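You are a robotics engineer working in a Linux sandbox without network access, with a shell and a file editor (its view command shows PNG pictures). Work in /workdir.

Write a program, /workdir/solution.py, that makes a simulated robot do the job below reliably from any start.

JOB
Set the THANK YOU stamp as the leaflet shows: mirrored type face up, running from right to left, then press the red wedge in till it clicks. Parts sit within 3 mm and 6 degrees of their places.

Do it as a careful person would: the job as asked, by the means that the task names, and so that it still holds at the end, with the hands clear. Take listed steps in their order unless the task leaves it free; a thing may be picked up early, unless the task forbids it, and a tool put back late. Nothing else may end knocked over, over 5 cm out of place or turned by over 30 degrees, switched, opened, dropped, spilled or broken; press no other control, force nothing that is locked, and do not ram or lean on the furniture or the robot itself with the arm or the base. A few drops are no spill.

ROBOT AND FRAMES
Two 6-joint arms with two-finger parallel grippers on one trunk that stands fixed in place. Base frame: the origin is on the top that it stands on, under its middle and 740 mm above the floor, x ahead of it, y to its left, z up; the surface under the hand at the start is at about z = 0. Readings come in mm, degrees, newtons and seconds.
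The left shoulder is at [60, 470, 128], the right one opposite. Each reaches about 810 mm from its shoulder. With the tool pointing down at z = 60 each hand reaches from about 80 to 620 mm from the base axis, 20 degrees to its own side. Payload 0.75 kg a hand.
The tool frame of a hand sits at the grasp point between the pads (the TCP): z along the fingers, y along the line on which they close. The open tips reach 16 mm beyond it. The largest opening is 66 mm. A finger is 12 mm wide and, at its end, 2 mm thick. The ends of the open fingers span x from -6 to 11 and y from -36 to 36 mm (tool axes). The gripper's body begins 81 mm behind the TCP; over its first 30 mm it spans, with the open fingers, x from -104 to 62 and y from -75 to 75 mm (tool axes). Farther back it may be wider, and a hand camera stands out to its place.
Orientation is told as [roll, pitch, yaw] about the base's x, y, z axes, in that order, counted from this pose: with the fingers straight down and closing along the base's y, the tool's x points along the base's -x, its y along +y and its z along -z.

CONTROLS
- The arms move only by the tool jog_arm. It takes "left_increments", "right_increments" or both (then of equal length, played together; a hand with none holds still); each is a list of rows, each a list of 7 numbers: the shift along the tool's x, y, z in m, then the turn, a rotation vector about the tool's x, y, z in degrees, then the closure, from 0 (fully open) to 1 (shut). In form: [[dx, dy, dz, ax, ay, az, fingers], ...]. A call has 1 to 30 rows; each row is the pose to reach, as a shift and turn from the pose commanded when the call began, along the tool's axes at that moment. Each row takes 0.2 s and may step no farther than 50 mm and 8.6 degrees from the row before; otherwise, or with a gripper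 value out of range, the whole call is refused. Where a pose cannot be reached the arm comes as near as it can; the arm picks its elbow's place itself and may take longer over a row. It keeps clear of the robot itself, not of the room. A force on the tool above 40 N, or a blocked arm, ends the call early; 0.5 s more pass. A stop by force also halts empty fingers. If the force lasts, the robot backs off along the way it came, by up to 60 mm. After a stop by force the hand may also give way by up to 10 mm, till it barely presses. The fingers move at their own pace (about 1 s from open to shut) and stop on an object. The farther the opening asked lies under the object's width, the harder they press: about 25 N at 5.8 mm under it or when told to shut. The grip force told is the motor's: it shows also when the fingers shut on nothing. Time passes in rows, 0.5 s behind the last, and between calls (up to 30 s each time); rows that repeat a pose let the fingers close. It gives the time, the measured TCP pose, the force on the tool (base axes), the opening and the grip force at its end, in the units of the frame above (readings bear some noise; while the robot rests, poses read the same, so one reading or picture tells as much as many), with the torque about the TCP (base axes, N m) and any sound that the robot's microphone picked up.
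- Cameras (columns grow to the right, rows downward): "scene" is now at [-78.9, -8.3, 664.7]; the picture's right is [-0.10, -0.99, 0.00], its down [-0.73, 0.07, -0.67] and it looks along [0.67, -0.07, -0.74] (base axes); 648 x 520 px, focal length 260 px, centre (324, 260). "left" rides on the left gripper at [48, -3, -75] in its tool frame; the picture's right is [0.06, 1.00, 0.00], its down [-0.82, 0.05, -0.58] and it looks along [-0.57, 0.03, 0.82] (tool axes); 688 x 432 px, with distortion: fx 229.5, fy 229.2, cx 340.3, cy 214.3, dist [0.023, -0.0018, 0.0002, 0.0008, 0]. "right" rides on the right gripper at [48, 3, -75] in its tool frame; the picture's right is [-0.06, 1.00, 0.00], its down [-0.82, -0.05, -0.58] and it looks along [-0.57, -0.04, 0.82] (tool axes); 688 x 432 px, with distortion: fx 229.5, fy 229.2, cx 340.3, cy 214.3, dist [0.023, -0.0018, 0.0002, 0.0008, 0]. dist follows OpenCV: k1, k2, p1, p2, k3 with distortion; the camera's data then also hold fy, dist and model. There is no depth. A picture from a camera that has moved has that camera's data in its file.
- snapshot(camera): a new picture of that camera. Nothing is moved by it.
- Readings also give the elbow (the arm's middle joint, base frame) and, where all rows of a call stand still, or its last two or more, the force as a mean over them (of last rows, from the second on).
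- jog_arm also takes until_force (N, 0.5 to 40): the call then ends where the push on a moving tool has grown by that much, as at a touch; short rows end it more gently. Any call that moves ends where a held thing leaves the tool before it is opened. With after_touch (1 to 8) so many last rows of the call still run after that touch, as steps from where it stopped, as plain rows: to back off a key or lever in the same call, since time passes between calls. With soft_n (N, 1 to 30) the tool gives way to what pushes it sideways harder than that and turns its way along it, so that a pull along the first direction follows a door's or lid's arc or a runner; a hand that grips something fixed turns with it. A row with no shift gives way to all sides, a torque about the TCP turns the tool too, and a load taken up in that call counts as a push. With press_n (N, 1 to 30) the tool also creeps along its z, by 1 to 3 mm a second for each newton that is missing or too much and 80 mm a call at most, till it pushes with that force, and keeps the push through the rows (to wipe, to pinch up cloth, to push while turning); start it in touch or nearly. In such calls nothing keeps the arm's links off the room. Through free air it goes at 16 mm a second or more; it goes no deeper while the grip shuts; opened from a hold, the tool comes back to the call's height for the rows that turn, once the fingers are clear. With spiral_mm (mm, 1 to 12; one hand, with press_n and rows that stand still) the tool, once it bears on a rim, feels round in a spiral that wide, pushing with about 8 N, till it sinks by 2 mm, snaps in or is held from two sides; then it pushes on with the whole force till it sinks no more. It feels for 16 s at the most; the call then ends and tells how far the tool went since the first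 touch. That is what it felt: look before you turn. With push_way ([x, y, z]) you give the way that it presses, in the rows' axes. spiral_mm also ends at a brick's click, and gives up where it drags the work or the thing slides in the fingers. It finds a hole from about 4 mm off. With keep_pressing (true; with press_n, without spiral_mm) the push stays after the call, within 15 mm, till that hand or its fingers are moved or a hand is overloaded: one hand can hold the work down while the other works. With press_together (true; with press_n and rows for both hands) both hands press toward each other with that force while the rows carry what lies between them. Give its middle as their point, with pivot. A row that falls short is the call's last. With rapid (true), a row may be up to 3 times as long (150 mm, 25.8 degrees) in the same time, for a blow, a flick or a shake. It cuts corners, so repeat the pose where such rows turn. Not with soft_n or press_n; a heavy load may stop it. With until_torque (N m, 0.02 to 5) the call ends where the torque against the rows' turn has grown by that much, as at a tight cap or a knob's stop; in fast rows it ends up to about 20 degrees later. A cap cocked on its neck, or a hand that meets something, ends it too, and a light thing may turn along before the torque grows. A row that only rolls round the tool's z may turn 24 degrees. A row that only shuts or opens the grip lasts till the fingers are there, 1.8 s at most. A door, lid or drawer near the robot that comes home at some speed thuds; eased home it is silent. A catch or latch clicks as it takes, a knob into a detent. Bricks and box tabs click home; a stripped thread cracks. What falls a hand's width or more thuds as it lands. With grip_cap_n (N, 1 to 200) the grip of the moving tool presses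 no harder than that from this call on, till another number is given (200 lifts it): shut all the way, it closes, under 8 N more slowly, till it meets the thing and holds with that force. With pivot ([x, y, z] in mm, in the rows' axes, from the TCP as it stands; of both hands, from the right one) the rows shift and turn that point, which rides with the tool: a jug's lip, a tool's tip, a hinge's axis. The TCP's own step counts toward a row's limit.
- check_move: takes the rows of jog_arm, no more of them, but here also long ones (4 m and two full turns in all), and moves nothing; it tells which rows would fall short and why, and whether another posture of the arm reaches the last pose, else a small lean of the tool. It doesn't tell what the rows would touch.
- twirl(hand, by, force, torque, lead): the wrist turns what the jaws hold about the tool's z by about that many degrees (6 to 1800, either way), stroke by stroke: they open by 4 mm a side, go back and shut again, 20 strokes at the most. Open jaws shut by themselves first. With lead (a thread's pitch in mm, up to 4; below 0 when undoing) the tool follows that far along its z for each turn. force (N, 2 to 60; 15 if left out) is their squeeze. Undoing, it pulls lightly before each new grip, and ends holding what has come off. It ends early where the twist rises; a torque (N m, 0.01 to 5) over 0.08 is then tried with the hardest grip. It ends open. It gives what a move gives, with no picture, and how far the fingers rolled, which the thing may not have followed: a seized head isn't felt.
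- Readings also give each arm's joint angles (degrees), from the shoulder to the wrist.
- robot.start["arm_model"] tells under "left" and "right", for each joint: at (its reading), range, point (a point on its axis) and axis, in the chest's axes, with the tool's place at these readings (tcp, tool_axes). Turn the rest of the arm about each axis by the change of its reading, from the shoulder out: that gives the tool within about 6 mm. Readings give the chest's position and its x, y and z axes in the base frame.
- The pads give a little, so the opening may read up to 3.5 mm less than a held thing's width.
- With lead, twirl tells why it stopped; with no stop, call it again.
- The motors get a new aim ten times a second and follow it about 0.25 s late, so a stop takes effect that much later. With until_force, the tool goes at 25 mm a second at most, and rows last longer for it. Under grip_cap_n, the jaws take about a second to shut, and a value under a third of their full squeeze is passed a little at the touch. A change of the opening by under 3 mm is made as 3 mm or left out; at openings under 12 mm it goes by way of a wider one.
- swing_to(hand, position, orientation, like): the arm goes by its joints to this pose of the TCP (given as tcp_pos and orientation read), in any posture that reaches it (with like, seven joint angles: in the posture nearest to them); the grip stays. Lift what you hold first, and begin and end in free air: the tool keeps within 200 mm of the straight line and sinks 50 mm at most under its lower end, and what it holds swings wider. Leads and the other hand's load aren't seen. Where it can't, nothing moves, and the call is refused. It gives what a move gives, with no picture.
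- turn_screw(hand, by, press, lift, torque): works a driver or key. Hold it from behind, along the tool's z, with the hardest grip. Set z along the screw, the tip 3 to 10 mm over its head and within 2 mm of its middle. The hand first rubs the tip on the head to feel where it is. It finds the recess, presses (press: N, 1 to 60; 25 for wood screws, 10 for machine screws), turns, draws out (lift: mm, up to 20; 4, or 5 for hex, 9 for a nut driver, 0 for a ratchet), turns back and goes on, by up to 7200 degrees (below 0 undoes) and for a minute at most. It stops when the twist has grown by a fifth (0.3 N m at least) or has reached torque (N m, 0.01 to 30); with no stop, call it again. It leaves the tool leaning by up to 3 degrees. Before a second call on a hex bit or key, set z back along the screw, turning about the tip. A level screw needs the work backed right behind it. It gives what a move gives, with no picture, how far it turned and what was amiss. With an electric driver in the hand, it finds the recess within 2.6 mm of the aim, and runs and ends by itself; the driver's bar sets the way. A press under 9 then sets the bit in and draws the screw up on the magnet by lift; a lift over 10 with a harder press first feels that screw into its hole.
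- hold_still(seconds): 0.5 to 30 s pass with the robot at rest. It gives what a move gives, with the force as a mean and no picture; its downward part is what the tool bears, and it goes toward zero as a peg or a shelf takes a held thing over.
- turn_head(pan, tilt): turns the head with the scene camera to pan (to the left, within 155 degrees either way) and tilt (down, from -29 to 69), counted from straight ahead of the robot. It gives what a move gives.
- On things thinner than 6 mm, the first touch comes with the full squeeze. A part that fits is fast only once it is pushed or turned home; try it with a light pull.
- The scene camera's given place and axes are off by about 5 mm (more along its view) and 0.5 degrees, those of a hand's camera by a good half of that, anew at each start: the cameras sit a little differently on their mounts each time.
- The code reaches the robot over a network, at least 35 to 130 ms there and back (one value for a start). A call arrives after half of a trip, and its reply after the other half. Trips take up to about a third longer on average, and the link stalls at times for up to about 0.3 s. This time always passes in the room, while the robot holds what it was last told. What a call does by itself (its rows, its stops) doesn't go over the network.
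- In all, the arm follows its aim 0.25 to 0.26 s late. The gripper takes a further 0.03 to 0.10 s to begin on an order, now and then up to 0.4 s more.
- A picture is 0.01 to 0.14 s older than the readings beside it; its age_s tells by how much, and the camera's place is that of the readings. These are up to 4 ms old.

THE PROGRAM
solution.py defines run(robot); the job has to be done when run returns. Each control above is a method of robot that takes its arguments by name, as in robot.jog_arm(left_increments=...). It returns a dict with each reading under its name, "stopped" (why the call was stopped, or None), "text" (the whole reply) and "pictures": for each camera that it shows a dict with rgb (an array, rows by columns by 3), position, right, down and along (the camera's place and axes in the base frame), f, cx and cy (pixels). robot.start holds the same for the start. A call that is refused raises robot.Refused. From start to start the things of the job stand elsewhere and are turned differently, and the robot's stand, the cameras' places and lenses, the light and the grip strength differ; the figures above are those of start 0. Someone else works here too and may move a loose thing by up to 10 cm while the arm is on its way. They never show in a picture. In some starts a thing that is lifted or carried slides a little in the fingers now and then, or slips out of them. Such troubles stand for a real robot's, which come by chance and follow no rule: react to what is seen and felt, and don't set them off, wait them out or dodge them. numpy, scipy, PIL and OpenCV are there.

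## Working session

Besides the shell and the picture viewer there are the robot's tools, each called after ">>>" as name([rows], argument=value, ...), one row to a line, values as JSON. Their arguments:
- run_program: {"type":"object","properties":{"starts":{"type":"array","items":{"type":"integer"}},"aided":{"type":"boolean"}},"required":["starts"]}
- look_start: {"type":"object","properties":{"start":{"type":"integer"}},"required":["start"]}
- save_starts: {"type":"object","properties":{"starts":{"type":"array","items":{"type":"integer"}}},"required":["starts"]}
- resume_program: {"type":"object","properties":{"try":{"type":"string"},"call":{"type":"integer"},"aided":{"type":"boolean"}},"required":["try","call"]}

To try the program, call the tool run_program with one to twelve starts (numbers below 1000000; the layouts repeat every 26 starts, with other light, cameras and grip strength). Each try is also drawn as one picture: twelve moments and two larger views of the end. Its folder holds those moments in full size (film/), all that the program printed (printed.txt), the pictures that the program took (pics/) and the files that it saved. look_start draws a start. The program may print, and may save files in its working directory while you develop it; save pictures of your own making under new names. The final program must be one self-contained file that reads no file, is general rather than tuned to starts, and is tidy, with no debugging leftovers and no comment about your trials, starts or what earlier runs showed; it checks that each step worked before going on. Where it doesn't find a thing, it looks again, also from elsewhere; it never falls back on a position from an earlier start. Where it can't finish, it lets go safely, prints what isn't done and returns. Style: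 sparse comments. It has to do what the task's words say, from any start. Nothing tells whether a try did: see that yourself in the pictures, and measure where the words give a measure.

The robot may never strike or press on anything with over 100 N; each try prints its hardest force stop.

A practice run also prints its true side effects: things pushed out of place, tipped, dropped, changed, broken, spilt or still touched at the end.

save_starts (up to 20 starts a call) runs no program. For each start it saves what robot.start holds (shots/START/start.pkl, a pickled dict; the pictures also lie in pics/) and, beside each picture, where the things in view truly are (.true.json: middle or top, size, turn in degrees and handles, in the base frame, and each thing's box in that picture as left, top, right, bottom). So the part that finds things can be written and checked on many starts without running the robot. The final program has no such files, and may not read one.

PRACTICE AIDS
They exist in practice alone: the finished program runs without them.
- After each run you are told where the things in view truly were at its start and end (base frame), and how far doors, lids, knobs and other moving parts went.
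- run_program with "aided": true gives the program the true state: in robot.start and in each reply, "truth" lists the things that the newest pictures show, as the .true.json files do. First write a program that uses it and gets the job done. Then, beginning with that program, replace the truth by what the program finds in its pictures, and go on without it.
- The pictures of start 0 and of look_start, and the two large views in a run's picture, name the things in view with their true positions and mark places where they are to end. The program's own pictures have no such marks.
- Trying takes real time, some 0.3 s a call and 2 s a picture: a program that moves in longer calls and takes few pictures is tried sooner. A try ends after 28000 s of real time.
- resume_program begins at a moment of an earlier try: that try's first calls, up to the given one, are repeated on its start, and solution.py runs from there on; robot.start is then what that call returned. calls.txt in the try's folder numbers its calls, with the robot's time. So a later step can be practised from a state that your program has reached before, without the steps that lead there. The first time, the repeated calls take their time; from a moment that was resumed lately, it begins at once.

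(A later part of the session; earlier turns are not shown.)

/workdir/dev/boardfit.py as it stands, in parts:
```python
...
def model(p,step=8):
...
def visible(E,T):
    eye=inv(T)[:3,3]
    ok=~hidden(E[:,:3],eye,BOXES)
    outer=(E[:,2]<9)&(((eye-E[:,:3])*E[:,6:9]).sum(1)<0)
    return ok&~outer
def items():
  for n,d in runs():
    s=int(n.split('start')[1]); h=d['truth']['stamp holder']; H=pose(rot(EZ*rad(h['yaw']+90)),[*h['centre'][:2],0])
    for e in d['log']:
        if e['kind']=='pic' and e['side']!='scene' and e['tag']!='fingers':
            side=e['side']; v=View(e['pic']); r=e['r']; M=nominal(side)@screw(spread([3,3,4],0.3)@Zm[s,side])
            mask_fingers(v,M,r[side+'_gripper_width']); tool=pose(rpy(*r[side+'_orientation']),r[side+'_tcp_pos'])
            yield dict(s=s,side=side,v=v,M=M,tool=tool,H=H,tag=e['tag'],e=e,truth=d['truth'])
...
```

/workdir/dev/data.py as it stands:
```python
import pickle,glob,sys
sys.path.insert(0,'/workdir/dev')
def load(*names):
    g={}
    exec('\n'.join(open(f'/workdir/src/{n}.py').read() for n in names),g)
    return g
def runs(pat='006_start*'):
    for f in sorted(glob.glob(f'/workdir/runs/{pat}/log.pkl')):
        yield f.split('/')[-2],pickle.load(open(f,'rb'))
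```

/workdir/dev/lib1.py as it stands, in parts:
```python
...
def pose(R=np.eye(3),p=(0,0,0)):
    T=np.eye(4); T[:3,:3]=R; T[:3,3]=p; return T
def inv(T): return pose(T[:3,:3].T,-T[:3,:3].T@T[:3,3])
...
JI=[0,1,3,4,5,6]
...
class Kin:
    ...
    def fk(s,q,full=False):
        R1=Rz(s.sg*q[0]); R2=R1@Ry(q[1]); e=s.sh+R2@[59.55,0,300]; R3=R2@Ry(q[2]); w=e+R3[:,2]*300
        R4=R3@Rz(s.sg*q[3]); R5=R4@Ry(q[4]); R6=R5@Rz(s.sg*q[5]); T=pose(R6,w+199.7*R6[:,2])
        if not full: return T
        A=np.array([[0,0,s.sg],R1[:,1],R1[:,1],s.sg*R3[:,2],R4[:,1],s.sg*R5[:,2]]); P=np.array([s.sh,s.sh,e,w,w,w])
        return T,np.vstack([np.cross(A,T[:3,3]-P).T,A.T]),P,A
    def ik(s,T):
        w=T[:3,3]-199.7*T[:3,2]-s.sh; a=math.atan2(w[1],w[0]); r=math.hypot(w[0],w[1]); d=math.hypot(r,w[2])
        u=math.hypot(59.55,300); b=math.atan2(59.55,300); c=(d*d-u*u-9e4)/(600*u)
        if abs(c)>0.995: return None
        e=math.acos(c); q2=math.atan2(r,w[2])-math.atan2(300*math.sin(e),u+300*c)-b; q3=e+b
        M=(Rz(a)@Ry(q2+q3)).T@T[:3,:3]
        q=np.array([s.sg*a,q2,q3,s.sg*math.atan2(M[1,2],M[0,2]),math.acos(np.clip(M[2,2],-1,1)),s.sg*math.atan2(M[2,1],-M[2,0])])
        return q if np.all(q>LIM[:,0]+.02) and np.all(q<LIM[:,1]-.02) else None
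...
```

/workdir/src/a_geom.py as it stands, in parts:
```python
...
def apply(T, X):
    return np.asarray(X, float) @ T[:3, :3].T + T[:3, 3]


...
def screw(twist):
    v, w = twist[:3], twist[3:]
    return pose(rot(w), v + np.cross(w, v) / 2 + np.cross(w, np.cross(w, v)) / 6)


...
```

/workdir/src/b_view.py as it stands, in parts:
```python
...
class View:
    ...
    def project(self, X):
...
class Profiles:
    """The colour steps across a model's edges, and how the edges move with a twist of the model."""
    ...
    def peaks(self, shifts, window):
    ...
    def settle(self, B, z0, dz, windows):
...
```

View /workdir/start0/pics/000_scene.png

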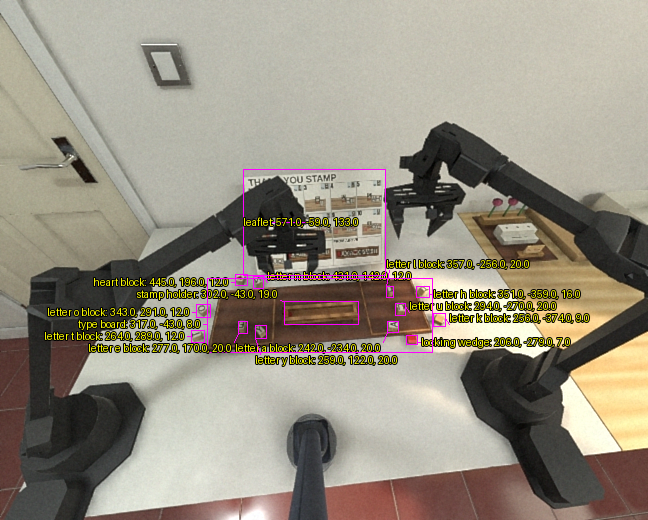

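View /workdir/dev/a.png

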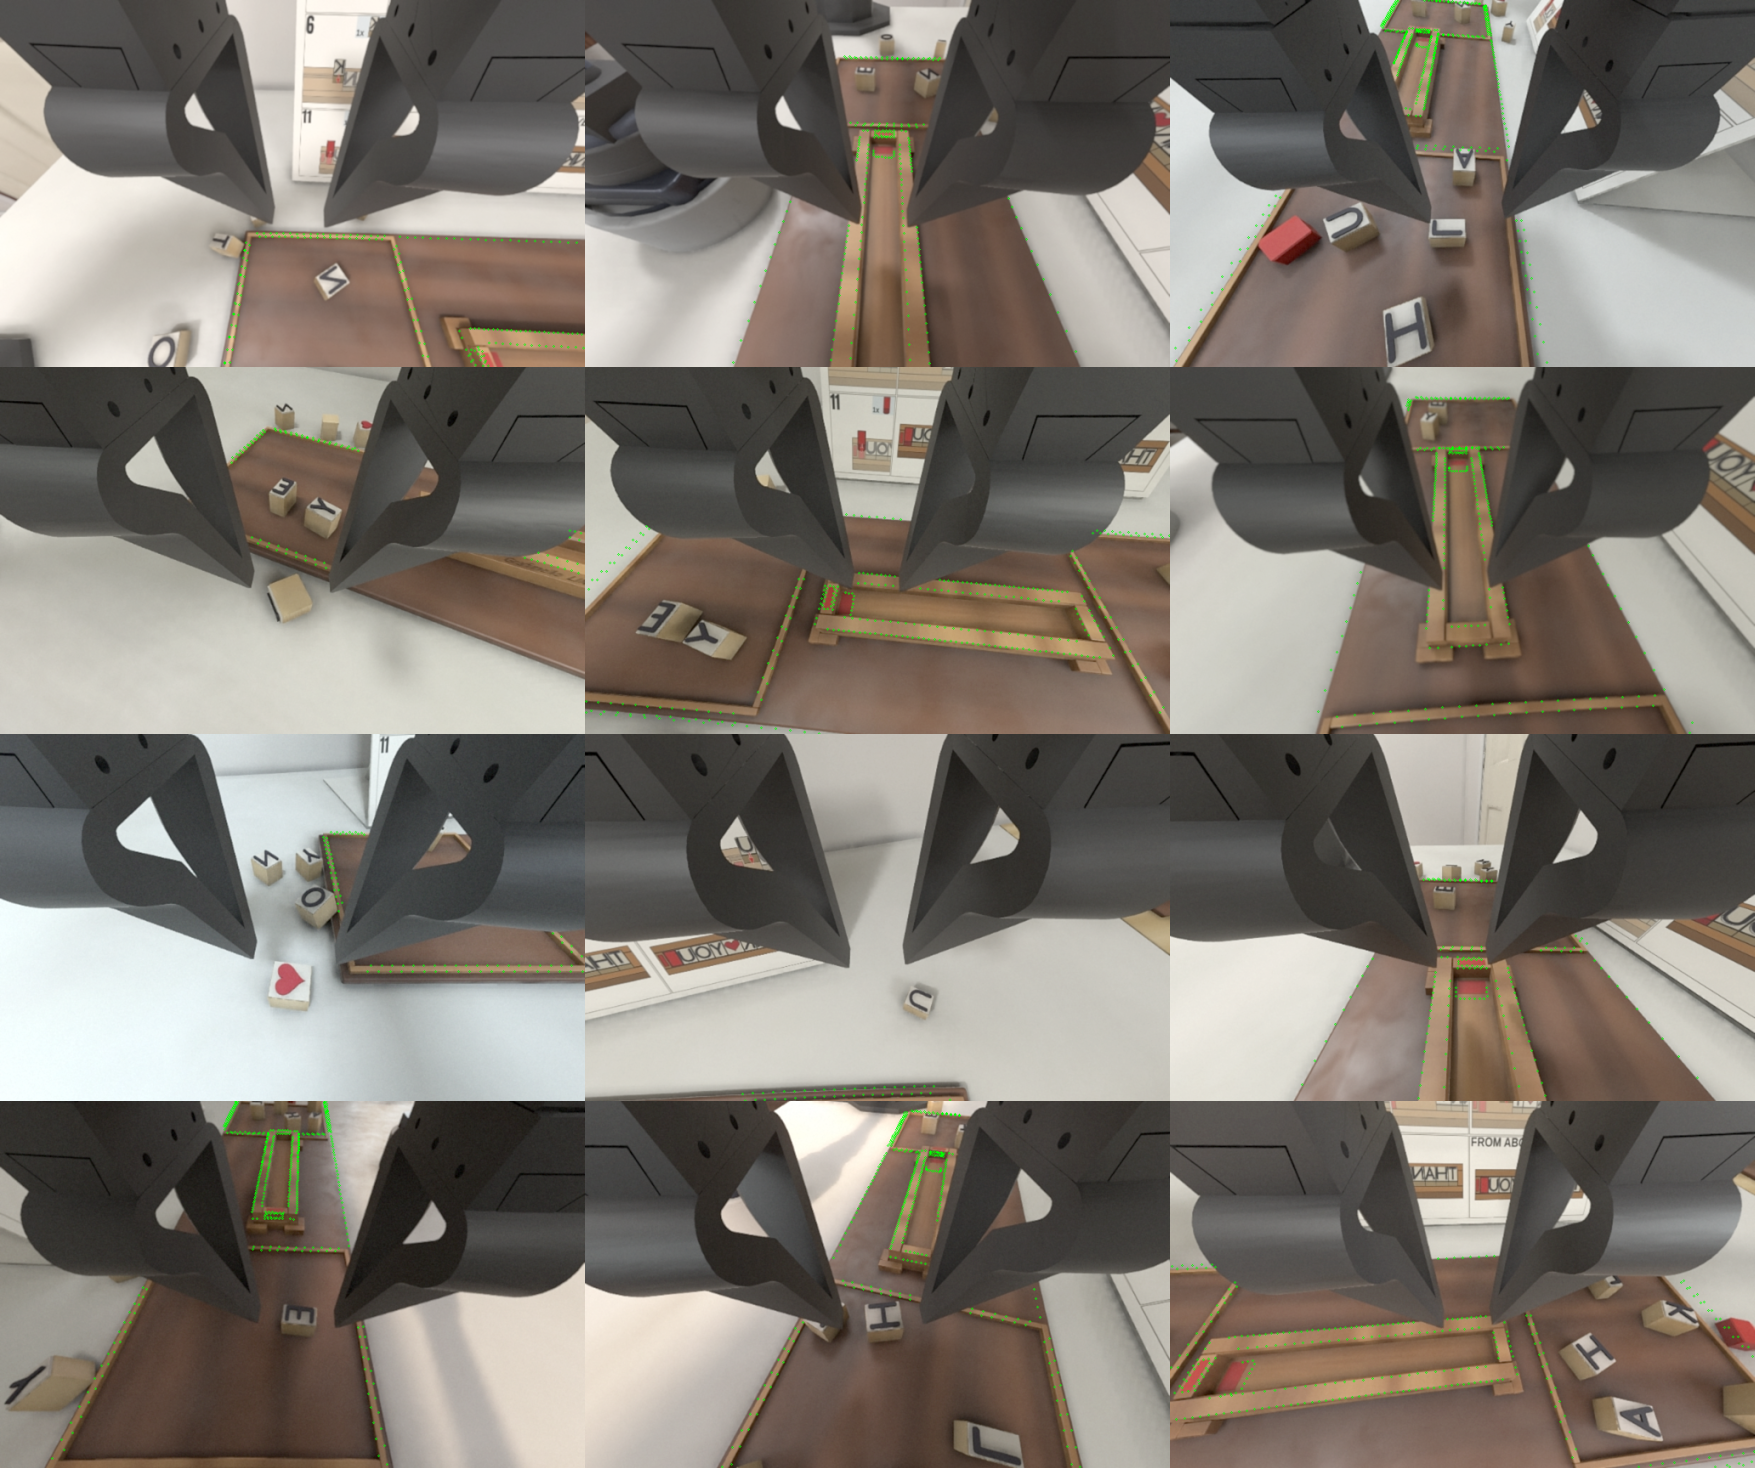

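```bash
cd /workdir && cat solution.py | tail -45; ls runs/004_start0/pics runs/006_start1/pics | head -100; cat dev/boardba.py
```

```text
        T=pose(s.T[:3,:3] if R is None else R,p)
        if g is not None: s.g=g
        q0=s.k.ik(s.T); q1=s.k.ik(T)
        if q1 is None: print('unreach',s.side,p); return False
        n=int(max(1,np.ceil(np.linalg.norm(T[:3,3]-s.T[:3,3])/step)))
        while True:
            Ts=[pose(s.k.fk(q0+(q1-q0)*k/n)[:3,:3],s.T[:3,3]+(T[:3,3]-s.T[:3,3])*k/n) for k in range(n+1)]
            if max(np.linalg.norm(logr(a[:3,:3].T@b[:3,:3])) for a,b in zip(Ts,Ts[1:]))<np.radians(8.4): break
            n+=1
        s.send(Ts[1:]+[T]*hold,**kw); return True
    def snap(s,cam=None,tag=''):
        o=s.r.snapshot(camera=cam or s.side)
        s.log.append(dict(kind='pic',side=cam or s.side,tag=tag,pic=o['pictures'][cam or s.side],truth=o.get('truth'),cmd=s.T,r={k:v for k,v in s.last.items() if k!='pictures'}))
def look(yaw,lean=0): return rpy(0,0,yaw)@Ry(np.radians(lean))
def run(robot):
    log=[]; t0=time.time()
    tr=robot.start['truth']; tr=tr['things'] if isinstance(tr,dict) else tr
    tr={t['name']:t for t in tr}
    h=tr['stamp holder']; hy=h['yaw']+90; H=pose(Rz(np.radians(hy)),[*h['centre'][:2],0])
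    def at(x,y,z): return (H@[x,y,z,1])[:3]
    L=Arm(robot,'left',log); R=Arm(robot,'right',log)
    for A,s in ((L,1),(R,-1)):
        A.go([230,s*400,260],look(-s*20))
    L.snap('scene',tag='scene')
    rng=np.random.default_rng(1)
    for A,s in ((L,1),(R,-1)):
        for g in (0,0.45,1.0):
            A.go([230,s*400,260],g=g,hold=5 if g else 0); A.snap(tag='fingers')
        for x,y,yaw in ((170,240,0),(70,240,0),(-20,220,0)):
            if A.go(at(x,s*y,150),look(yaw+hy),g=0.6): A.snap(tag='survey')
        for n,t in tr.items():
            if ('block' in n or 'wedge' in n) and s*(t['centre'][1]-h['centre'][1])>0:
                az=math.degrees(math.atan2(t['centre'][1]-s*470,t['centre'][0]-60))
                yaw=t['yaw']
                while yaw-az>90: yaw-=180
                while yaw-az<-90: yaw+=180
                c=np.array(t['centre'],float); c[2]=t['foot_top_z'][1]+42
                c[:2]+=rng.normal(0,3,2)
                if np.hypot(c[0]-60,c[1]-s*470)<170: c[2]+=40
                if A.go(c,look(yaw),g=0.4): A.snap(tag='near '+n)
        for y,z,yaw,lean in ((80,100,-90,0),(70,70,-90,0),(0,70,-90,-8),(-60,70,-90,-20),(0,75,90,0),(60,70,90,0),(60,110,0,0),(20,100,-40,15)):
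            if A.go(at(0,s*y,z),look(s*yaw+hy,lean),g=0.63): A.snap(tag='holder')
        A.go([230,s*400,260],look(-s*20))
    print('t',time.time()-t0)
    pickle.dump(dict(log=log,truth=tr,start=robot.start),open('log.pkl','wb'))
runs/004_start0/pics:
000_left.json
000_left.png
000_right.json
000_right.png
000_scene.json
000_scene.png
002_left.json
002_left.png
005_left.json
005_left.png
007_left.json
007_left.png
009_left.json
009_left.png
012_left.json
012_left.png
014_left.json
014_left.png
018_left.json
018_left.png
020_left.json
020_left.png
023_left.json
023_left.png
025_right.json
025_right.png
027_right.json
027_right.png
030_right.json
030_right.png
034_right.json
034_right.png
036_right.json
036_right.png
038_right.json
038_right.png
041_right.json
041_right.png
042_scene.json
042_scene.png

runs/006_start1/pics:
000_left.json
000_left.png
000_right.json
000_right.png
000_scene.json
000_scene.png
004_scene.json
004_scene.png
006_left.json
006_left.png
008_left.json
008_left.png
011_left.json
011_left.png
013_left.json
013_left.png
015_left.json
015_left.png
018_left.json
018_left.png
020_left.json
020_left.png
023_left.json
023_left.png
025_left.json
025_left.png
028_left.json
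028_left.png
030_left.json
030_left.png
032_left.json
032_left.png
035_left.json
035_left.png
037_left.json
037_left.png
039_left.json
039_left.png
041_left.json
041_left.png
044_left.json
044_left.png
046_left.json
046_left.png
048_left.json
048_left.png
051_left.json
051_left.png
055_right.json
055_right.png
057_right.json
057_right.png
060_right.json
060_right.png
062_right.json
062_right.png
064_right.json
from boardfit import *
its=[it for it in items()]
p=np.array([95,300,6.5,90,295,130,4,23,101,13.5,92,30,94,99,9,80,9,20.,12]); P1=p.copy()
sig=np.ones(len(p))*3; sig[names.index('by')]=.01; sig[names.index('bx')]=1
for rnd in range(8):
    E=model(p); n=len(p); A=np.diag(1/sig**2); b=(P1-p)/sig**2; back=[]; allr=[]
    dP=np.array([(model(p+1e-3*e)[:,:3]-E[:,:3])/1e-3 for e in np.eye(n)])
    for it in its:
        T0=inv(it['tool']@it['M'])@it['H']; B=twists_in(inv(it['tool'])@it['H'],spread(5,2.2))
        if rnd in(0,1,2): it['T']=Fit(it['v'],lambda T:E[visible(E,T)],T0,B,40).T
        vis=np.nonzero(visible(E,it['T'])&(apply(it['T'],E[:,:3])[:,2]<330))[0]
        pr=Profiles(it['v'],np.c_[E,np.arange(len(E))][vis],it['T'],8)
        if pr.count<100: continue
        wh,st=pr.peaks(np.zeros(pr.count),3 if rnd<3 else 1.5); idx=pr.edges[:,13].astype(int)
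        w=st/(1+(wh/(2 if rnd<3 else .8))**2)**2; Jp=np.einsum('kij,ij->ik',dP[:,idx],pr.jacobian[:,:3]); Jc=pr.jacobian
        Hc=Jc.T@(Jc*w[:,None])+np.diag([.01]*3+[10]*3); Hx=Jc.T@(Jp*w[:,None]); gc=Jc.T@(w*wh)
        A+=Jp.T@(Jp*w[:,None])-Hx.T@np.linalg.solve(Hc,Hx); b+=Jp.T@(w*wh)-Hx.T@np.linalg.solve(Hc,gc); back.append((it,Hc,Hx,gc)); allr.append(np.c_[idx,wh,st,wh/norm(Jc[:,:3],axis=1)])
    d=np.linalg.solve(A,b); p=p+d
    for it,Hc,Hx,gc in back: it['T']=it['T']@screw(np.linalg.solve(Hc,gc-Hx@d))
    allr=np.vstack(allr); print(dict(zip(names,p.round(2).tolist())),np.median(np.abs(allr[:,1])))
pickle.dump((p,[it['T'] for it in its]),open('boardT.pkl','wb'))
seg=np.r_[0,np.cumsum(np.abs(np.diff(E[:,3:12],axis=0)).sum(1)>1e-6)]
for s in range(seg.max()+1):
    m=seg[allr[:,0].astype(int)]==s; g=m&(allr[:,2]>.4)
    if g.sum()>5: print(E[seg==s,:3].mean(0),E[seg==s][0,6:9],m.sum(),'str %.2f'%allr[m,2].mean(),np.percentile(allr[g,1],[15,50,85]))
```

```bash
cd /workdir/dev && cat > kinerr.py <<'E'
from boardfit import *
from lib1 import JI
its=list(items()); p,Ts=pickle.load(open('boardT.pkl','rb')); E=model(p)
rows={}
for it,T in zip(its,Ts):
    pr=Profiles(it['v'],E[visible(E,T)],T,4)
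    if pr.count<60: continue
    dz,info,sup=pr.settle(np.eye(6)*[20,20,20,.3,.3,.3],np.zeros(6),np.zeros(6),(1,))
    S=np.diag([20,20,20,.3,.3,.3]); C=S@np.linalg.inv(info+np.eye(6))@S
    true=it['H']@inv(T)@inv(it['M']); k=Kin(it['side']); q=np.radians(it['e']['r'][it['side']+'_joint angles'])[JI]
    qt=k.ik(true); qc=k.ik(it['e']['cmd']); qr=k.ik(it['tool'])
    if qt is None: continue
    g=gap(true,it['tool']); g[3:]=np.degrees(g[3:])
    rows.setdefault((it['s'],it['side']),[]).append((it['tag'][:14],np.degrees(qr),np.degrees(qt-qr),g,np.degrees(qr-qc),sup.sum(),np.degrees(np.sqrt(np.trace(C[3:,3:])))))
np.set_printoptions(precision=1,suppress=True,linewidth=200,formatter={'float':lambda x:'%5.1f'%x})
for k,v in rows.items():
    if k[0] in (1,20):
        print(k)
        for t,q,dq,g,fr,m,sd in v:
            if sd<.35: print('%-14s'%t,q.round().astype(int),'dq',dq,'err',g,'rd-cmd',fr,'%.2f'%sd)
pickle.dump(rows,open('kinrows.pkl','wb'))
E
python kinerr.py
```

```text
(1, 'left')
survey         [ 76  -8 115   0  74  76] dq [  0.8  -0.5   0.0  -0.4  -0.2  -1.3] err [ -2.8  -1.0   2.5  -0.6  -0.5  -2.2] rd-cmd [  0.2   0.2   0.1  -0.2  -0.2   0.2] 0.23
near letter n  [ 64   4 115   0  60 -83] dq [ -0.1  -0.3  -0.2   0.2   0.3  -2.5] err [  0.3  -0.5   2.7  -0.3   0.0  -2.3] rd-cmd [ -0.2  -0.7   0.5   0.0  -0.3   0.3] 0.33
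near letter o  [ 60 -22 144   0  57 -21] dq [ -0.0  -1.3   0.3   0.3   0.3  -2.6] err [ -1.6   1.2   2.8  -0.7  -0.1  -2.3] rd-cmd [ -0.3   0.0  -0.2   0.0  -0.5   0.0] 0.21
near letter e  [ 77  -3 124   0  58 -18] dq [  0.0  -0.7   0.3   0.3  -0.2  -2.4] err [ -1.0   0.1   2.4  -0.7   0.1  -2.2] rd-cmd [ -0.4  -0.8   0.6  -0.2  -0.4  -0.1] 0.18
holder         [ 78  19  89   0  72 -12] dq [  0.1  -0.6   0.5   0.1  -0.5  -2.2] err [ -1.3   0.1   2.2  -0.6  -0.1  -2.3] rd-cmd [  0.1  -1.0   1.2  -0.3  -0.7   0.1] 0.17
holder         [ 78  22  89   0  68 -12] dq [  0.1  -0.6   0.5   0.2  -0.5  -2.3] err [ -1.2   0.1   2.5  -0.7   0.0  -2.3] rd-cmd [  0.0  -0.9   0.7  -0.4  -0.0   0.1] 0.15
holder         [ 79  30  76   1  65 -11] dq [  0.1  -0.6   0.6   0.1  -0.6  -2.1] err [ -1.2   0.1   2.5  -0.6  -0.4  -2.2] rd-cmd [  0.0  -0.8   1.0  -0.8  -0.0   0.0] 0.19
holder         [ 80  35  70   3  55 -12] dq [  0.1  -0.8   1.1   0.2  -1.0  -2.3] err [ -1.2   0.8   2.3  -0.7  -0.8  -2.1] rd-cmd [  0.0  -0.6   0.7  -0.8   0.2   0.2] 0.24
holder         [ 80  36  65   0  79 170] dq [  0.3   0.0  -0.5  -0.3   0.1  -1.9] err [ -1.3  -2.1   2.3  -0.3  -0.4  -2.3] rd-cmd [ -0.1  -0.4   0.2  -0.3   0.0  -0.1] 0.18
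holder         [ 79  26  86   0  70 169] dq [  0.3  -0.0  -0.4  -0.3   0.1  -1.8] err [ -1.2  -2.3   2.1  -0.3  -0.3  -2.2] rd-cmd [  0.5   0.6   0.3  -0.3   0.0   0.5] 0.21
holder         [79 24 82  0 76 79] dq [  0.5  -0.5   0.3  -0.4  -0.6  -1.7] err [ -2.5  -1.4   2.1  -0.7  -0.5  -2.3] rd-cmd [  0.2   0.8   0.7  -0.4  -0.5   0.3] 0.16
holder         [76 41 53  8 97 36] dq [  0.2  -0.5   0.4  -0.0  -0.7  -2.0] err [ -1.7  -1.3   2.2  -1.1   0.1  -2.1] rd-cmd [  0.2  -0.8   1.0  -0.6  -0.7   0.2] 0.21
(1, 'right')
survey         [ 71 -24 129  -1  75  72] dq [  3.8   1.0  -1.1  -5.2   0.2   5.0] err [  4.5   5.2   2.7  -1.2  -4.9   0.1] rd-cmd [  0.6   0.3  -0.0  -0.9  -0.4   0.9] 0.23
near letter a  [ 60  -1 121  -1  59  61] dq [  2.8   0.5  -0.8  -5.1   0.1   4.3] err [  2.1   4.8   1.6  -1.7  -4.1   1.2] rd-cmd [ -0.2  -0.4   0.5  -0.8  -0.3   0.2] 0.34
near letter u  [ 70 -16 138  -1  58 -54] dq [  2.5   0.5  -0.9  -4.6   0.2   3.6] err [  5.4   4.0   2.6  -0.9  -3.8   1.3] rd-cmd [  0.1  -0.1   0.6  -1.1  -0.5   1.1] 0.28
near locking w [ 78 -17 142  -1  56 -65] dq [  2.5   0.8  -1.0  -4.7   0.1   3.8] err [  5.3   5.4   2.0  -0.4  -3.9   1.4] rd-cmd [ -0.1   0.9  -0.2  -1.1   0.1   0.7] 0.23
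near letter l  [ 55  -9 132  -1  58 -38] dq [  2.4   0.2  -0.6  -4.6  -0.0   3.6] err [  4.5   2.3   2.3  -1.7  -3.6   1.3] rd-cmd [ -0.1   0.0   0.5  -0.7  -0.4  -0.1] 0.14
holder         [ 75   5 110  -1  66 -15] dq [  2.4   0.7  -0.8  -4.9  -0.1   3.7] err [  1.9   5.3   0.3  -0.6  -4.4   0.7] rd-cmd [ -0.0  -0.4   0.7  -1.0  -0.2  -0.0] 0.17
holder         [ 75   9 110  -1  61 -15] dq [  2.3   0.7  -0.8  -4.9  -0.1   3.7] err [  1.2   4.9  -0.0  -0.6  -4.3   1.0] rd-cmd [ -0.3  -0.2  -0.0  -0.9   0.1  -0.1] 0.15
holder         [ 77  16 100   1  57 -14] dq [  2.2   0.8  -0.9  -5.0  -0.2   3.6] err [ -1.0   5.9  -1.1  -0.5  -4.1   0.9] rd-cmd [ -0.4   0.0   0.4  -1.2   0.5   0.2] 0.18
holder         [ 77  20  97   5  45 -16] dq [  2.1   0.7  -0.7  -5.3  -0.2   3.7] err [ -4.2   4.4  -2.5  -0.7  -3.5   1.0] rd-cmd [ -0.5   0.0   0.8  -0.9   0.3  -0.0] 0.21
holder         [ 78  20  93  -1  67 168] dq [  2.2   1.5  -1.9  -4.9   0.7   3.3] err [  0.8   7.7  -1.1  -0.9  -4.5   0.7] rd-cmd [  0.0   0.2   0.4  -1.0  -0.1   0.6] 0.18
holder         [ 76  12 107  -1  62 167] dq [  2.3   1.3  -1.8  -4.9   0.6   3.6] err [  1.5   7.8  -0.1  -0.9  -4.3   1.1] rd-cmd [  0.2   1.6  -0.3  -1.1   0.2   1.1] 0.23
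holder         [ 76   9 104  -1  69  76] dq [  2.6   1.1  -1.3  -5.1   0.3   4.0] err [  0.5   6.7  -0.1  -0.9  -4.7   0.6] rd-cmd [  0.2   1.4   0.4  -1.0  -0.2   0.5] 0.14
holder         [73 23 84  7 85 32] dq [  2.3   1.0  -1.5  -4.7   0.2   3.6] err [  1.0   4.7  -2.4  -1.5  -5.1   0.2] rd-cmd [  0.0   0.2   0.3  -0.9  -0.3   0.4] 0.16
(20, 'left')
survey         [ 41 -10 117   0  74  29] dq [  1.3  -1.4   0.7   0.0  -1.6   4.6] err [ -3.4  -6.1   3.3  -1.5  -1.6   3.3] rd-cmd [ -0.3   0.4  -0.2   0.4   0.0  -0.4] 0.26
near letter t  [ 39  13 102   0  64 -13] dq [  0.7  -1.2   1.2   0.2  -2.1   3.9] err [ -2.0  -5.2   2.6  -1.5  -1.5   3.3] rd-cmd [ -0.1  -0.4   0.3   0.3   0.1  -0.1] 0.32
near letter e  [ 42  -6 127   0  58 -65] dq [  1.0  -1.0   0.5   0.2  -1.5   4.1] err [ -1.4  -6.2   2.9  -1.6  -1.3   3.3] rd-cmd [ -0.3  -0.5   0.4   0.4  -0.4  -0.1] 0.14
holder         [ 58  10 102   0  68 -44] dq [  1.0  -0.7   0.4   0.1  -1.7   4.2] err [ -3.9  -7.1   2.9  -1.8  -0.9   3.3] rd-cmd [  0.1  -0.6   0.7  -0.2  -0.5  -0.3] 0.17
holder         [ 59  14 102   0  63 -43] dq [  0.9  -0.7   0.5   0.2  -1.9   4.1] err [ -3.7  -7.3   2.8  -2.0  -0.8   3.3] rd-cmd [  0.0  -0.5  -0.3  -0.3   0.0   0.2] 0.16
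holder         [ 63  19  95   5  60 -42] dq [  1.0  -0.5   0.2  -0.1  -1.8   4.3] err [ -4.0  -7.8   3.1  -1.7  -0.4   3.4] rd-cmd [  0.1  -0.5   0.5  -0.6   0.2   0.3] 0.21
holder         [ 64  23  92  15  51 -46] dq [  1.0  -0.6   0.6  -0.2  -2.3   4.3] err [ -4.0  -6.7   3.7  -1.6   0.1   3.5] rd-cmd [  0.0  -0.6   0.6  -0.4   0.2   0.2] 0.27
holder         [ 65  23  88   0  69 143] dq [  1.1  -0.2  -0.2  -0.1  -1.6   4.4] err [ -4.9  -9.8   2.7  -1.9  -0.8   3.3] rd-cmd [ -0.2  -0.2   0.2  -0.2  -0.4  -0.2] 0.16
holder         [ 60  16 100   0  64 138] dq [  1.2  -0.3  -0.1  -0.1  -1.7   4.6] err [ -3.9 -10.0   2.5  -1.8  -1.1   3.3] rd-cmd [  0.1   0.9  -0.2  -0.2  -0.0   0.1] 0.17
holder         [60 13 97  0 70 48] dq [  1.2  -0.7   0.5  -0.0  -2.0   4.5] err [ -5.4  -8.2   2.7  -1.9  -1.1   3.2] rd-cmd [  0.0   0.9   0.5  -0.2  -0.4   0.3] 0.14
holder         [62 28 75  2 91 10] dq [  0.9  -0.7   0.5   0.4  -2.1   4.1] err [ -4.7  -8.0   1.1  -1.6  -1.5   3.3] rd-cmd [ -0.0  -0.4   0.3  -0.5  -0.2   0.3] 0.20
(20, 'right')
survey         [ 68   0 106   0  75  80] dq [  2.9  -0.8   0.4  -2.0  -3.4   1.5] err [ -6.8  13.2   3.2   2.9  -3.1   2.0] rd-cmd [ -0.0   0.8  -0.1  -0.3   0.0  -0.1] 0.21
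near letter l  [ 57   9 109   0  62 -24] dq [  2.1  -1.3   1.3  -1.6  -3.7   0.4] err [ -4.6  10.5   2.8   2.4  -3.0   2.5] rd-cmd [  0.3  -0.6   0.5  -0.5  -0.4  -0.2] 0.14
holder         [69 27 76 -1 77 -9] dq [  2.1  -0.9   1.0  -1.7  -3.8   0.5] err [ -7.9  12.4   3.3   2.9  -2.8   2.0] rd-cmd [  0.0  -0.5   0.6  -0.6  -0.3   0.1] 0.18
holder         [69 31 75 -1 74 -9] dq [  2.0  -1.0   1.1  -1.7  -3.8   0.4] err [ -7.7  12.6   3.4   2.9  -2.8   2.2] rd-cmd [ -0.1  -0.3   0.4  -0.6   0.2   0.0] 0.15
holder         [70 41 59  0 73 -8] dq [  1.8  -1.0   1.3  -1.8  -4.0   0.2] err [ -8.7  12.7   4.9   2.9  -2.9   1.9] rd-cmd [ -0.1  -0.0  -0.1  -0.7   0.6   0.3] 0.18
holder         [70 46 50  2 64 -9] dq [  1.8  -1.4   2.2  -2.0  -4.6   0.2] err [ -9.8  11.4   6.8   2.9  -3.1   1.7] rd-cmd [ -0.1   0.3  -0.5  -0.9   0.8   0.1] 0.22
holder         [ 70  49  43  -1  89 172] dq [  1.9  -0.7   0.8  -1.9  -3.7   0.4] err [ -8.1  14.4   3.4   2.8  -3.0   1.7] rd-cmd [ -0.1   0.2  -0.5  -0.6   0.3  -0.3] 0.17
holder         [ 69  35  71  -1  76 171] dq [  2.1  -0.6   0.5  -2.0  -3.6   0.5] err [ -7.4  14.4   3.2   2.9  -3.0   2.2] rd-cmd [  0.2   1.5  -0.4  -0.5   0.3   0.3] 0.23
holder         [69 33 67  0 82 81] dq [  2.2  -0.8   0.9  -2.0  -3.8   0.8] err [ -8.5  13.6   2.9   2.9  -3.1   1.8] rd-cmd [  0.1   1.4   0.5  -0.4  -0.2   0.3] 0.22
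```

```bash
cd /workdir/dev && cat > kinerr2.py <<'E'
from boardfit import *
from lib1 import JI
its=list(items()); p,Ts=pickle.load(open('boardT.pkl','rb')); E=model(p)
rows={}
for it,T in zip(its,Ts):
    pr=Profiles(it['v'],E[visible(E,T)],T,4)
    if pr.count<60: continue
    wh,st=pr.peaks(np.zeros(pr.count),1.0); w=st/(1+(wh/.8)**2)**2*pr.weight
    if w.sum()<40: continue
    k=Kin(it['side']); qr=k.ik(it['tool']); qc=k.ik(it['e']['cmd'])
    path=it['e']
    rows.setdefault((it['s'],it['side']),[]).append(dict(it=it,T=T,X=pr.edges[:,:3],uv=pr.uv+pr.normal*wh[:,None],n=pr.normal,w=np.sqrt(w),q=qr,qc=qc,k=k))
np.set_printoptions(precision=1,suppress=True,linewidth=200,formatter={'float':lambda x:'%5.1f'%x})
def true_tool(r,x):
    q=r['q']; k=r['k']; dq=np.radians(x[:6]).copy()
    dq[1]+=np.radians(x[18]*(np.sin(q[1]+.2)+.0)+x[19]*np.sin(q[1]+q[2])); dq[2]+=np.radians(x[20]*np.sin(q[1]+q[2]))
    dq+=x[21:27]*(q-r['qc'])
    dq+=np.radians(x[27:33])*(q-np.radians([60,10,100,0,65,0]))
    b=pose(np.eye(3),k.sh)
    return b@screw(np.r_[x[6:9],np.radians(x[9:12])])@inv(b)@k.fk(q+dq)@screw(np.r_[x[12:15],np.radians(x[15:18])])
def tryfit(name,sig,show=False):
  tot=[]
  for key,v in rows.items():
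    def res(z):
        x=z*sig; out=[z]
        for r in v:
            T=inv(true_tool(r,x)@r['it']['M'])@r['it']['H']
            out.append(((r['it']['v'].project(apply(T,r['X']))-r['uv'])*r['n']).sum(1)*r['w']*.5)
        return np.concatenate(out)
    s=least_squares(res,np.zeros(len(sig)),loss='soft_l1',f_scale=1.0); x=s.x*sig
    G=np.array([gap(r['it']['H']@inv(r['T'])@inv(r['it']['M']),true_tool(r,x)) for r in v if r['it']['tag']=='holder' or r['it']['tag'][:13] in('near letter e','near letter l')]); G[:,3:]=np.degrees(G[:,3:]); tot.append(G)
    if show: print(key,'dq',x[:6],'base',x[6:12],'tool',x[12:18],'sag',x[18:21],'\n    play',x[21:27],'gain',x[27:],'rms',G.std(0))
  G=np.vstack(tot); print(name,np.sqrt((G**2).mean(0)).round(2).tolist(),np.abs(G).max(0))
z=lambda n:[1e-6]*n
tryfit('joints',np.r_[[3]*6,z(27)])
tryfit('joints+base',np.r_[[3]*6,[4]*3,[.5]*3,z(21)],True)
tryfit('joints+base+tool',np.r_[[3]*6,[4]*3,[.5]*3,[2]*3,[.3]*3,z(15)])
tryfit('+sag',np.r_[[3]*6,[4]*3,[.5]*3,[2]*3,[.3]*3,[1]*3,z(12)])
tryfit('+play+gain',np.r_[[3]*6,[4]*3,[.5]*3,[2]*3,[.3]*3,[1]*3,[.3]*6,[.5]*6],True)
E
time python kinerr2.py
```

```text
joints [1.0, 1.51, 0.65, 0.25, 0.59, 0.25] [  3.2   4.0   2.2   0.6   1.4   0.6]
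(1, 'left') dq [ -0.0   0.7   0.7   0.2  -1.3  -2.4] base [ -1.4   1.0   4.9  -0.6  -0.5   0.0] tool [  0.0  -0.0   0.0   0.0   0.0   0.0] sag [ -0.0   0.0  -0.0] 
    play [  0.0  -0.0  -0.0  -0.0   0.0   0.0] gain [ -0.0   0.0   0.0   0.0  -0.0   0.0] rms [  0.4   1.0   0.3   0.2   0.2   0.0]
(1, 'right') dq [  1.4   1.1  -0.3  -4.1  -0.7   2.4] base [ -3.8   2.1   2.2   0.1  -1.0   0.0] tool [  0.0   0.0  -0.0   0.0   0.0   0.0] sag [ -0.0  -0.0   0.0] 
    play [  0.0  -0.0   0.0   0.0  -0.0  -0.0] gain [ -0.0   0.0   0.0   0.0  -0.0   0.0] rms [  0.4   1.1   0.4   0.2   0.1   0.0]
(14, 'left') dq [ -0.6   0.4  -0.1   1.8  -1.1   0.8] base [ -5.5   2.4   0.9  -0.4  -0.5   0.0] tool [  0.0   0.0  -0.0  -0.0   0.0  -0.0] sag [  0.0   0.0   0.0] 
    play [  0.0  -0.0   0.0  -0.0   0.0   0.0] gain [ -0.0   0.0  -0.0  -0.0  -0.0  -0.0] rms [  0.3   0.9   0.3   0.1   0.1   0.0]
(14, 'right') dq [ -0.1   0.6  -0.1   0.0  -0.7   0.2] base [ -3.7  -0.9   2.0   0.2  -0.7  -0.0] tool [ -0.0  -0.0  -0.0  -0.0  -0.0   0.0] sag [ -0.0   0.0  -0.0] 
    play [ -0.0   0.0   0.0   0.0  -0.0   0.0] gain [  0.0  -0.0   0.0  -0.0  -0.0   0.0] rms [  0.4   1.2   0.3   0.3   0.2   0.0]
(20, 'left') dq [ -0.3   0.4  -0.8   0.3  -1.5   2.9] base [-10.7  -0.2  -1.4  -0.2  -0.4   0.0] tool [  0.0  -0.0  -0.0   0.0   0.0   0.0] sag [ -0.0  -0.0   0.0] 
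    play [  0.0  -0.0  -0.0   0.0   0.0   0.0] gain [  0.0   0.0  -0.0   0.0  -0.0   0.0] rms [  0.5   1.0   0.3   0.1   0.1   0.0]
(20, 'right') dq [  0.6   0.1  -0.1  -1.6  -3.7  -1.0] base [-12.7   0.2   1.6   0.1  -0.0   0.0] tool [  0.0   0.0  -0.0  -0.0   0.0   0.0] sag [ -0.0  -0.0   0.0] 
    play [  0.0  -0.0   0.0  -0.0   0.0  -0.0] gain [  0.0  -0.0  -0.0   0.0   0.0  -0.0] rms [  0.4   0.9   0.3   0.1   0.2   0.1]
(4, 'left') dq [ -0.2   0.6  -0.0   0.9   2.4   1.2] base [  7.3   2.6   2.3  -0.2  -0.6   0.0] tool [  0.0  -0.0  -0.0   0.0   0.0  -0.0] sag [  0.0  -0.0  -0.0] 
    play [  0.0  -0.0   0.0   0.0  -0.0   0.0] gain [  0.0   0.0   0.0  -0.0   0.0   0.0] rms [  0.4   1.1   0.3   0.2   0.2   0.1]
(4, 'right') dq [  0.1   0.9   0.4   0.3   0.9   2.4] base [  5.0  -1.5   1.9   0.9  -0.7   0.0] tool [  0.0   0.0   0.0  -0.0   0.0   0.0] sag [  0.0  -0.0  -0.0] 
    play [  0.0  -0.0   0.0   0.0   0.0   0.0] gain [ -0.0   0.0  -0.0   0.0   0.0  -0.0] rms [  0.4   1.0   0.2   0.1   0.1   0.1]
joints+base [0.48, 1.07, 0.41, 0.17, 0.21, 0.06] [  1.1   2.4   1.1   0.5   0.5   0.2]
joints+base+tool [0.15, 0.34, 0.16, 0.07, 0.06, 0.06] [  0.5   1.1   0.6   0.2   0.2   0.1]
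+sag [0.15, 0.33, 0.15, 0.07, 0.07, 0.06] [  0.4   1.0   0.5   0.2   0.2   0.2]
(1, 'left') dq [  0.1  -0.1  -0.5  -0.0  -0.5  -2.2] base [ -1.6   1.0   0.2  -0.1  -0.1  -0.0] tool [  1.2   0.0  -2.5   0.2  -0.2   0.0] sag [  0.3   0.3   0.4] 
    play [ -0.0   0.0   0.0  -0.1   0.1  -0.1] gain [ -0.2  -0.1   0.2   0.0   0.0  -0.0] rms [  0.1   0.3   0.1   0.1   0.1   0.0]
(1, 'right') dq [  1.4   0.7  -0.5  -4.3  -0.4   2.5] base [ -3.4   3.0   0.0  -0.2  -0.5   0.0] tool [  1.2   0.3  -2.1   0.1  -0.2   0.0] sag [  0.2  -0.1   0.0] 
    play [  0.0   0.0  -0.0  -0.1  -0.0  -0.0] gain [  0.0  -0.2  -0.1  -0.2  -0.1   0.0] rms [  0.1   0.3   0.2   0.1   0.1   0.0]
(14, 'left') dq [ -0.4   0.8  -0.8   1.6  -1.0   1.0] base [ -4.1   2.1   0.4  -0.2  -0.1   0.0] tool [  1.1  -0.1  -1.3  -0.0  -0.2  -0.0] sag [ -0.1  -0.7   0.7] 
    play [ -0.1  -0.0   0.0  -0.1   0.0  -0.1] gain [ -0.1   0.2   0.1  -0.3  -0.1  -0.0] rms [  0.1   0.3   0.2   0.1   0.0   0.1]
(14, 'right') dq [  0.0  -0.1  -0.5  -0.1  -0.1   0.2] base [ -2.7   0.1  -1.3  -0.0  -0.3   0.0] tool [  1.0   0.3  -1.6   0.1  -0.3   0.0] sag [ -0.2   0.4   0.1] 
    play [  0.0   0.0   0.0  -0.1  -0.0  -0.0] gain [  0.1   0.3   0.1  -0.4  -0.1   0.0] rms [  0.1   0.3   0.1   0.0   0.1   0.1]
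(20, 'left') dq [ -0.1  -0.0  -1.6   0.0  -1.2   3.1] base [ -9.6  -0.3  -3.1   0.1   0.1   0.0] tool [  1.2  -0.1  -1.9   0.0  -0.1  -0.0] sag [  0.1   0.0   0.6] 
    play [ -0.0  -0.0   0.0   0.1  -0.1   0.0] gain [ -0.0  -0.0   0.0  -0.1  -0.4   0.0] rms [  0.1   0.3   0.1   0.1   0.1   0.1]
(20, 'right') dq [  0.5  -0.7  -0.0  -1.8  -3.2  -1.0] base [-13.0   1.6  -1.9  -0.1   0.2   0.0] tool [  0.8   0.0  -1.4  -0.1  -0.1  -0.0] sag [  0.0   0.3  -0.3] 
    play [ -0.0   0.0   0.0  -0.0  -0.0   0.1] gain [  0.1   0.1  -0.0  -0.2  -0.3   0.0] rms [  0.2   0.2   0.1   0.1   0.1   0.1]
(4, 'left') dq [ -0.1   0.2  -0.3   0.8   3.1   1.4] base [  8.4   2.5  -1.6  -0.0  -0.3   0.0] tool [  1.2  -0.1  -2.3   0.1  -0.3  -0.0] sag [  0.3   0.1  -0.2] 
    play [ -0.0  -0.0  -0.0  -0.0  -0.0  -0.0] gain [ -0.0  -0.1   0.1  -0.5  -0.2  -0.0] rms [  0.1   0.1   0.2   0.1   0.1   0.1]
(4, 'right') dq [  0.1  -0.6   0.6   0.0   1.1   2.5] base [  5.2  -0.1   0.9  -0.1  -0.0   0.0] tool [  1.1   0.2  -0.9  -0.0  -0.1   0.0] sag [  0.3   0.1  -0.1] 
    play [ -0.0  -0.0  -0.0  -0.1  -0.0  -0.0] gain [  0.0  -0.1  -0.0  -0.3  -0.1   0.0] rms [  0.2   0.1   0.1   0.1   0.1   0.0]
+play+gain [0.13, 0.28, 0.16, 0.07, 0.07, 0.07] [  0.4   1.0   0.6   0.2   0.2   0.2]
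real	0m59.541s
user	1m41.274s
sys	0m0.791s
```

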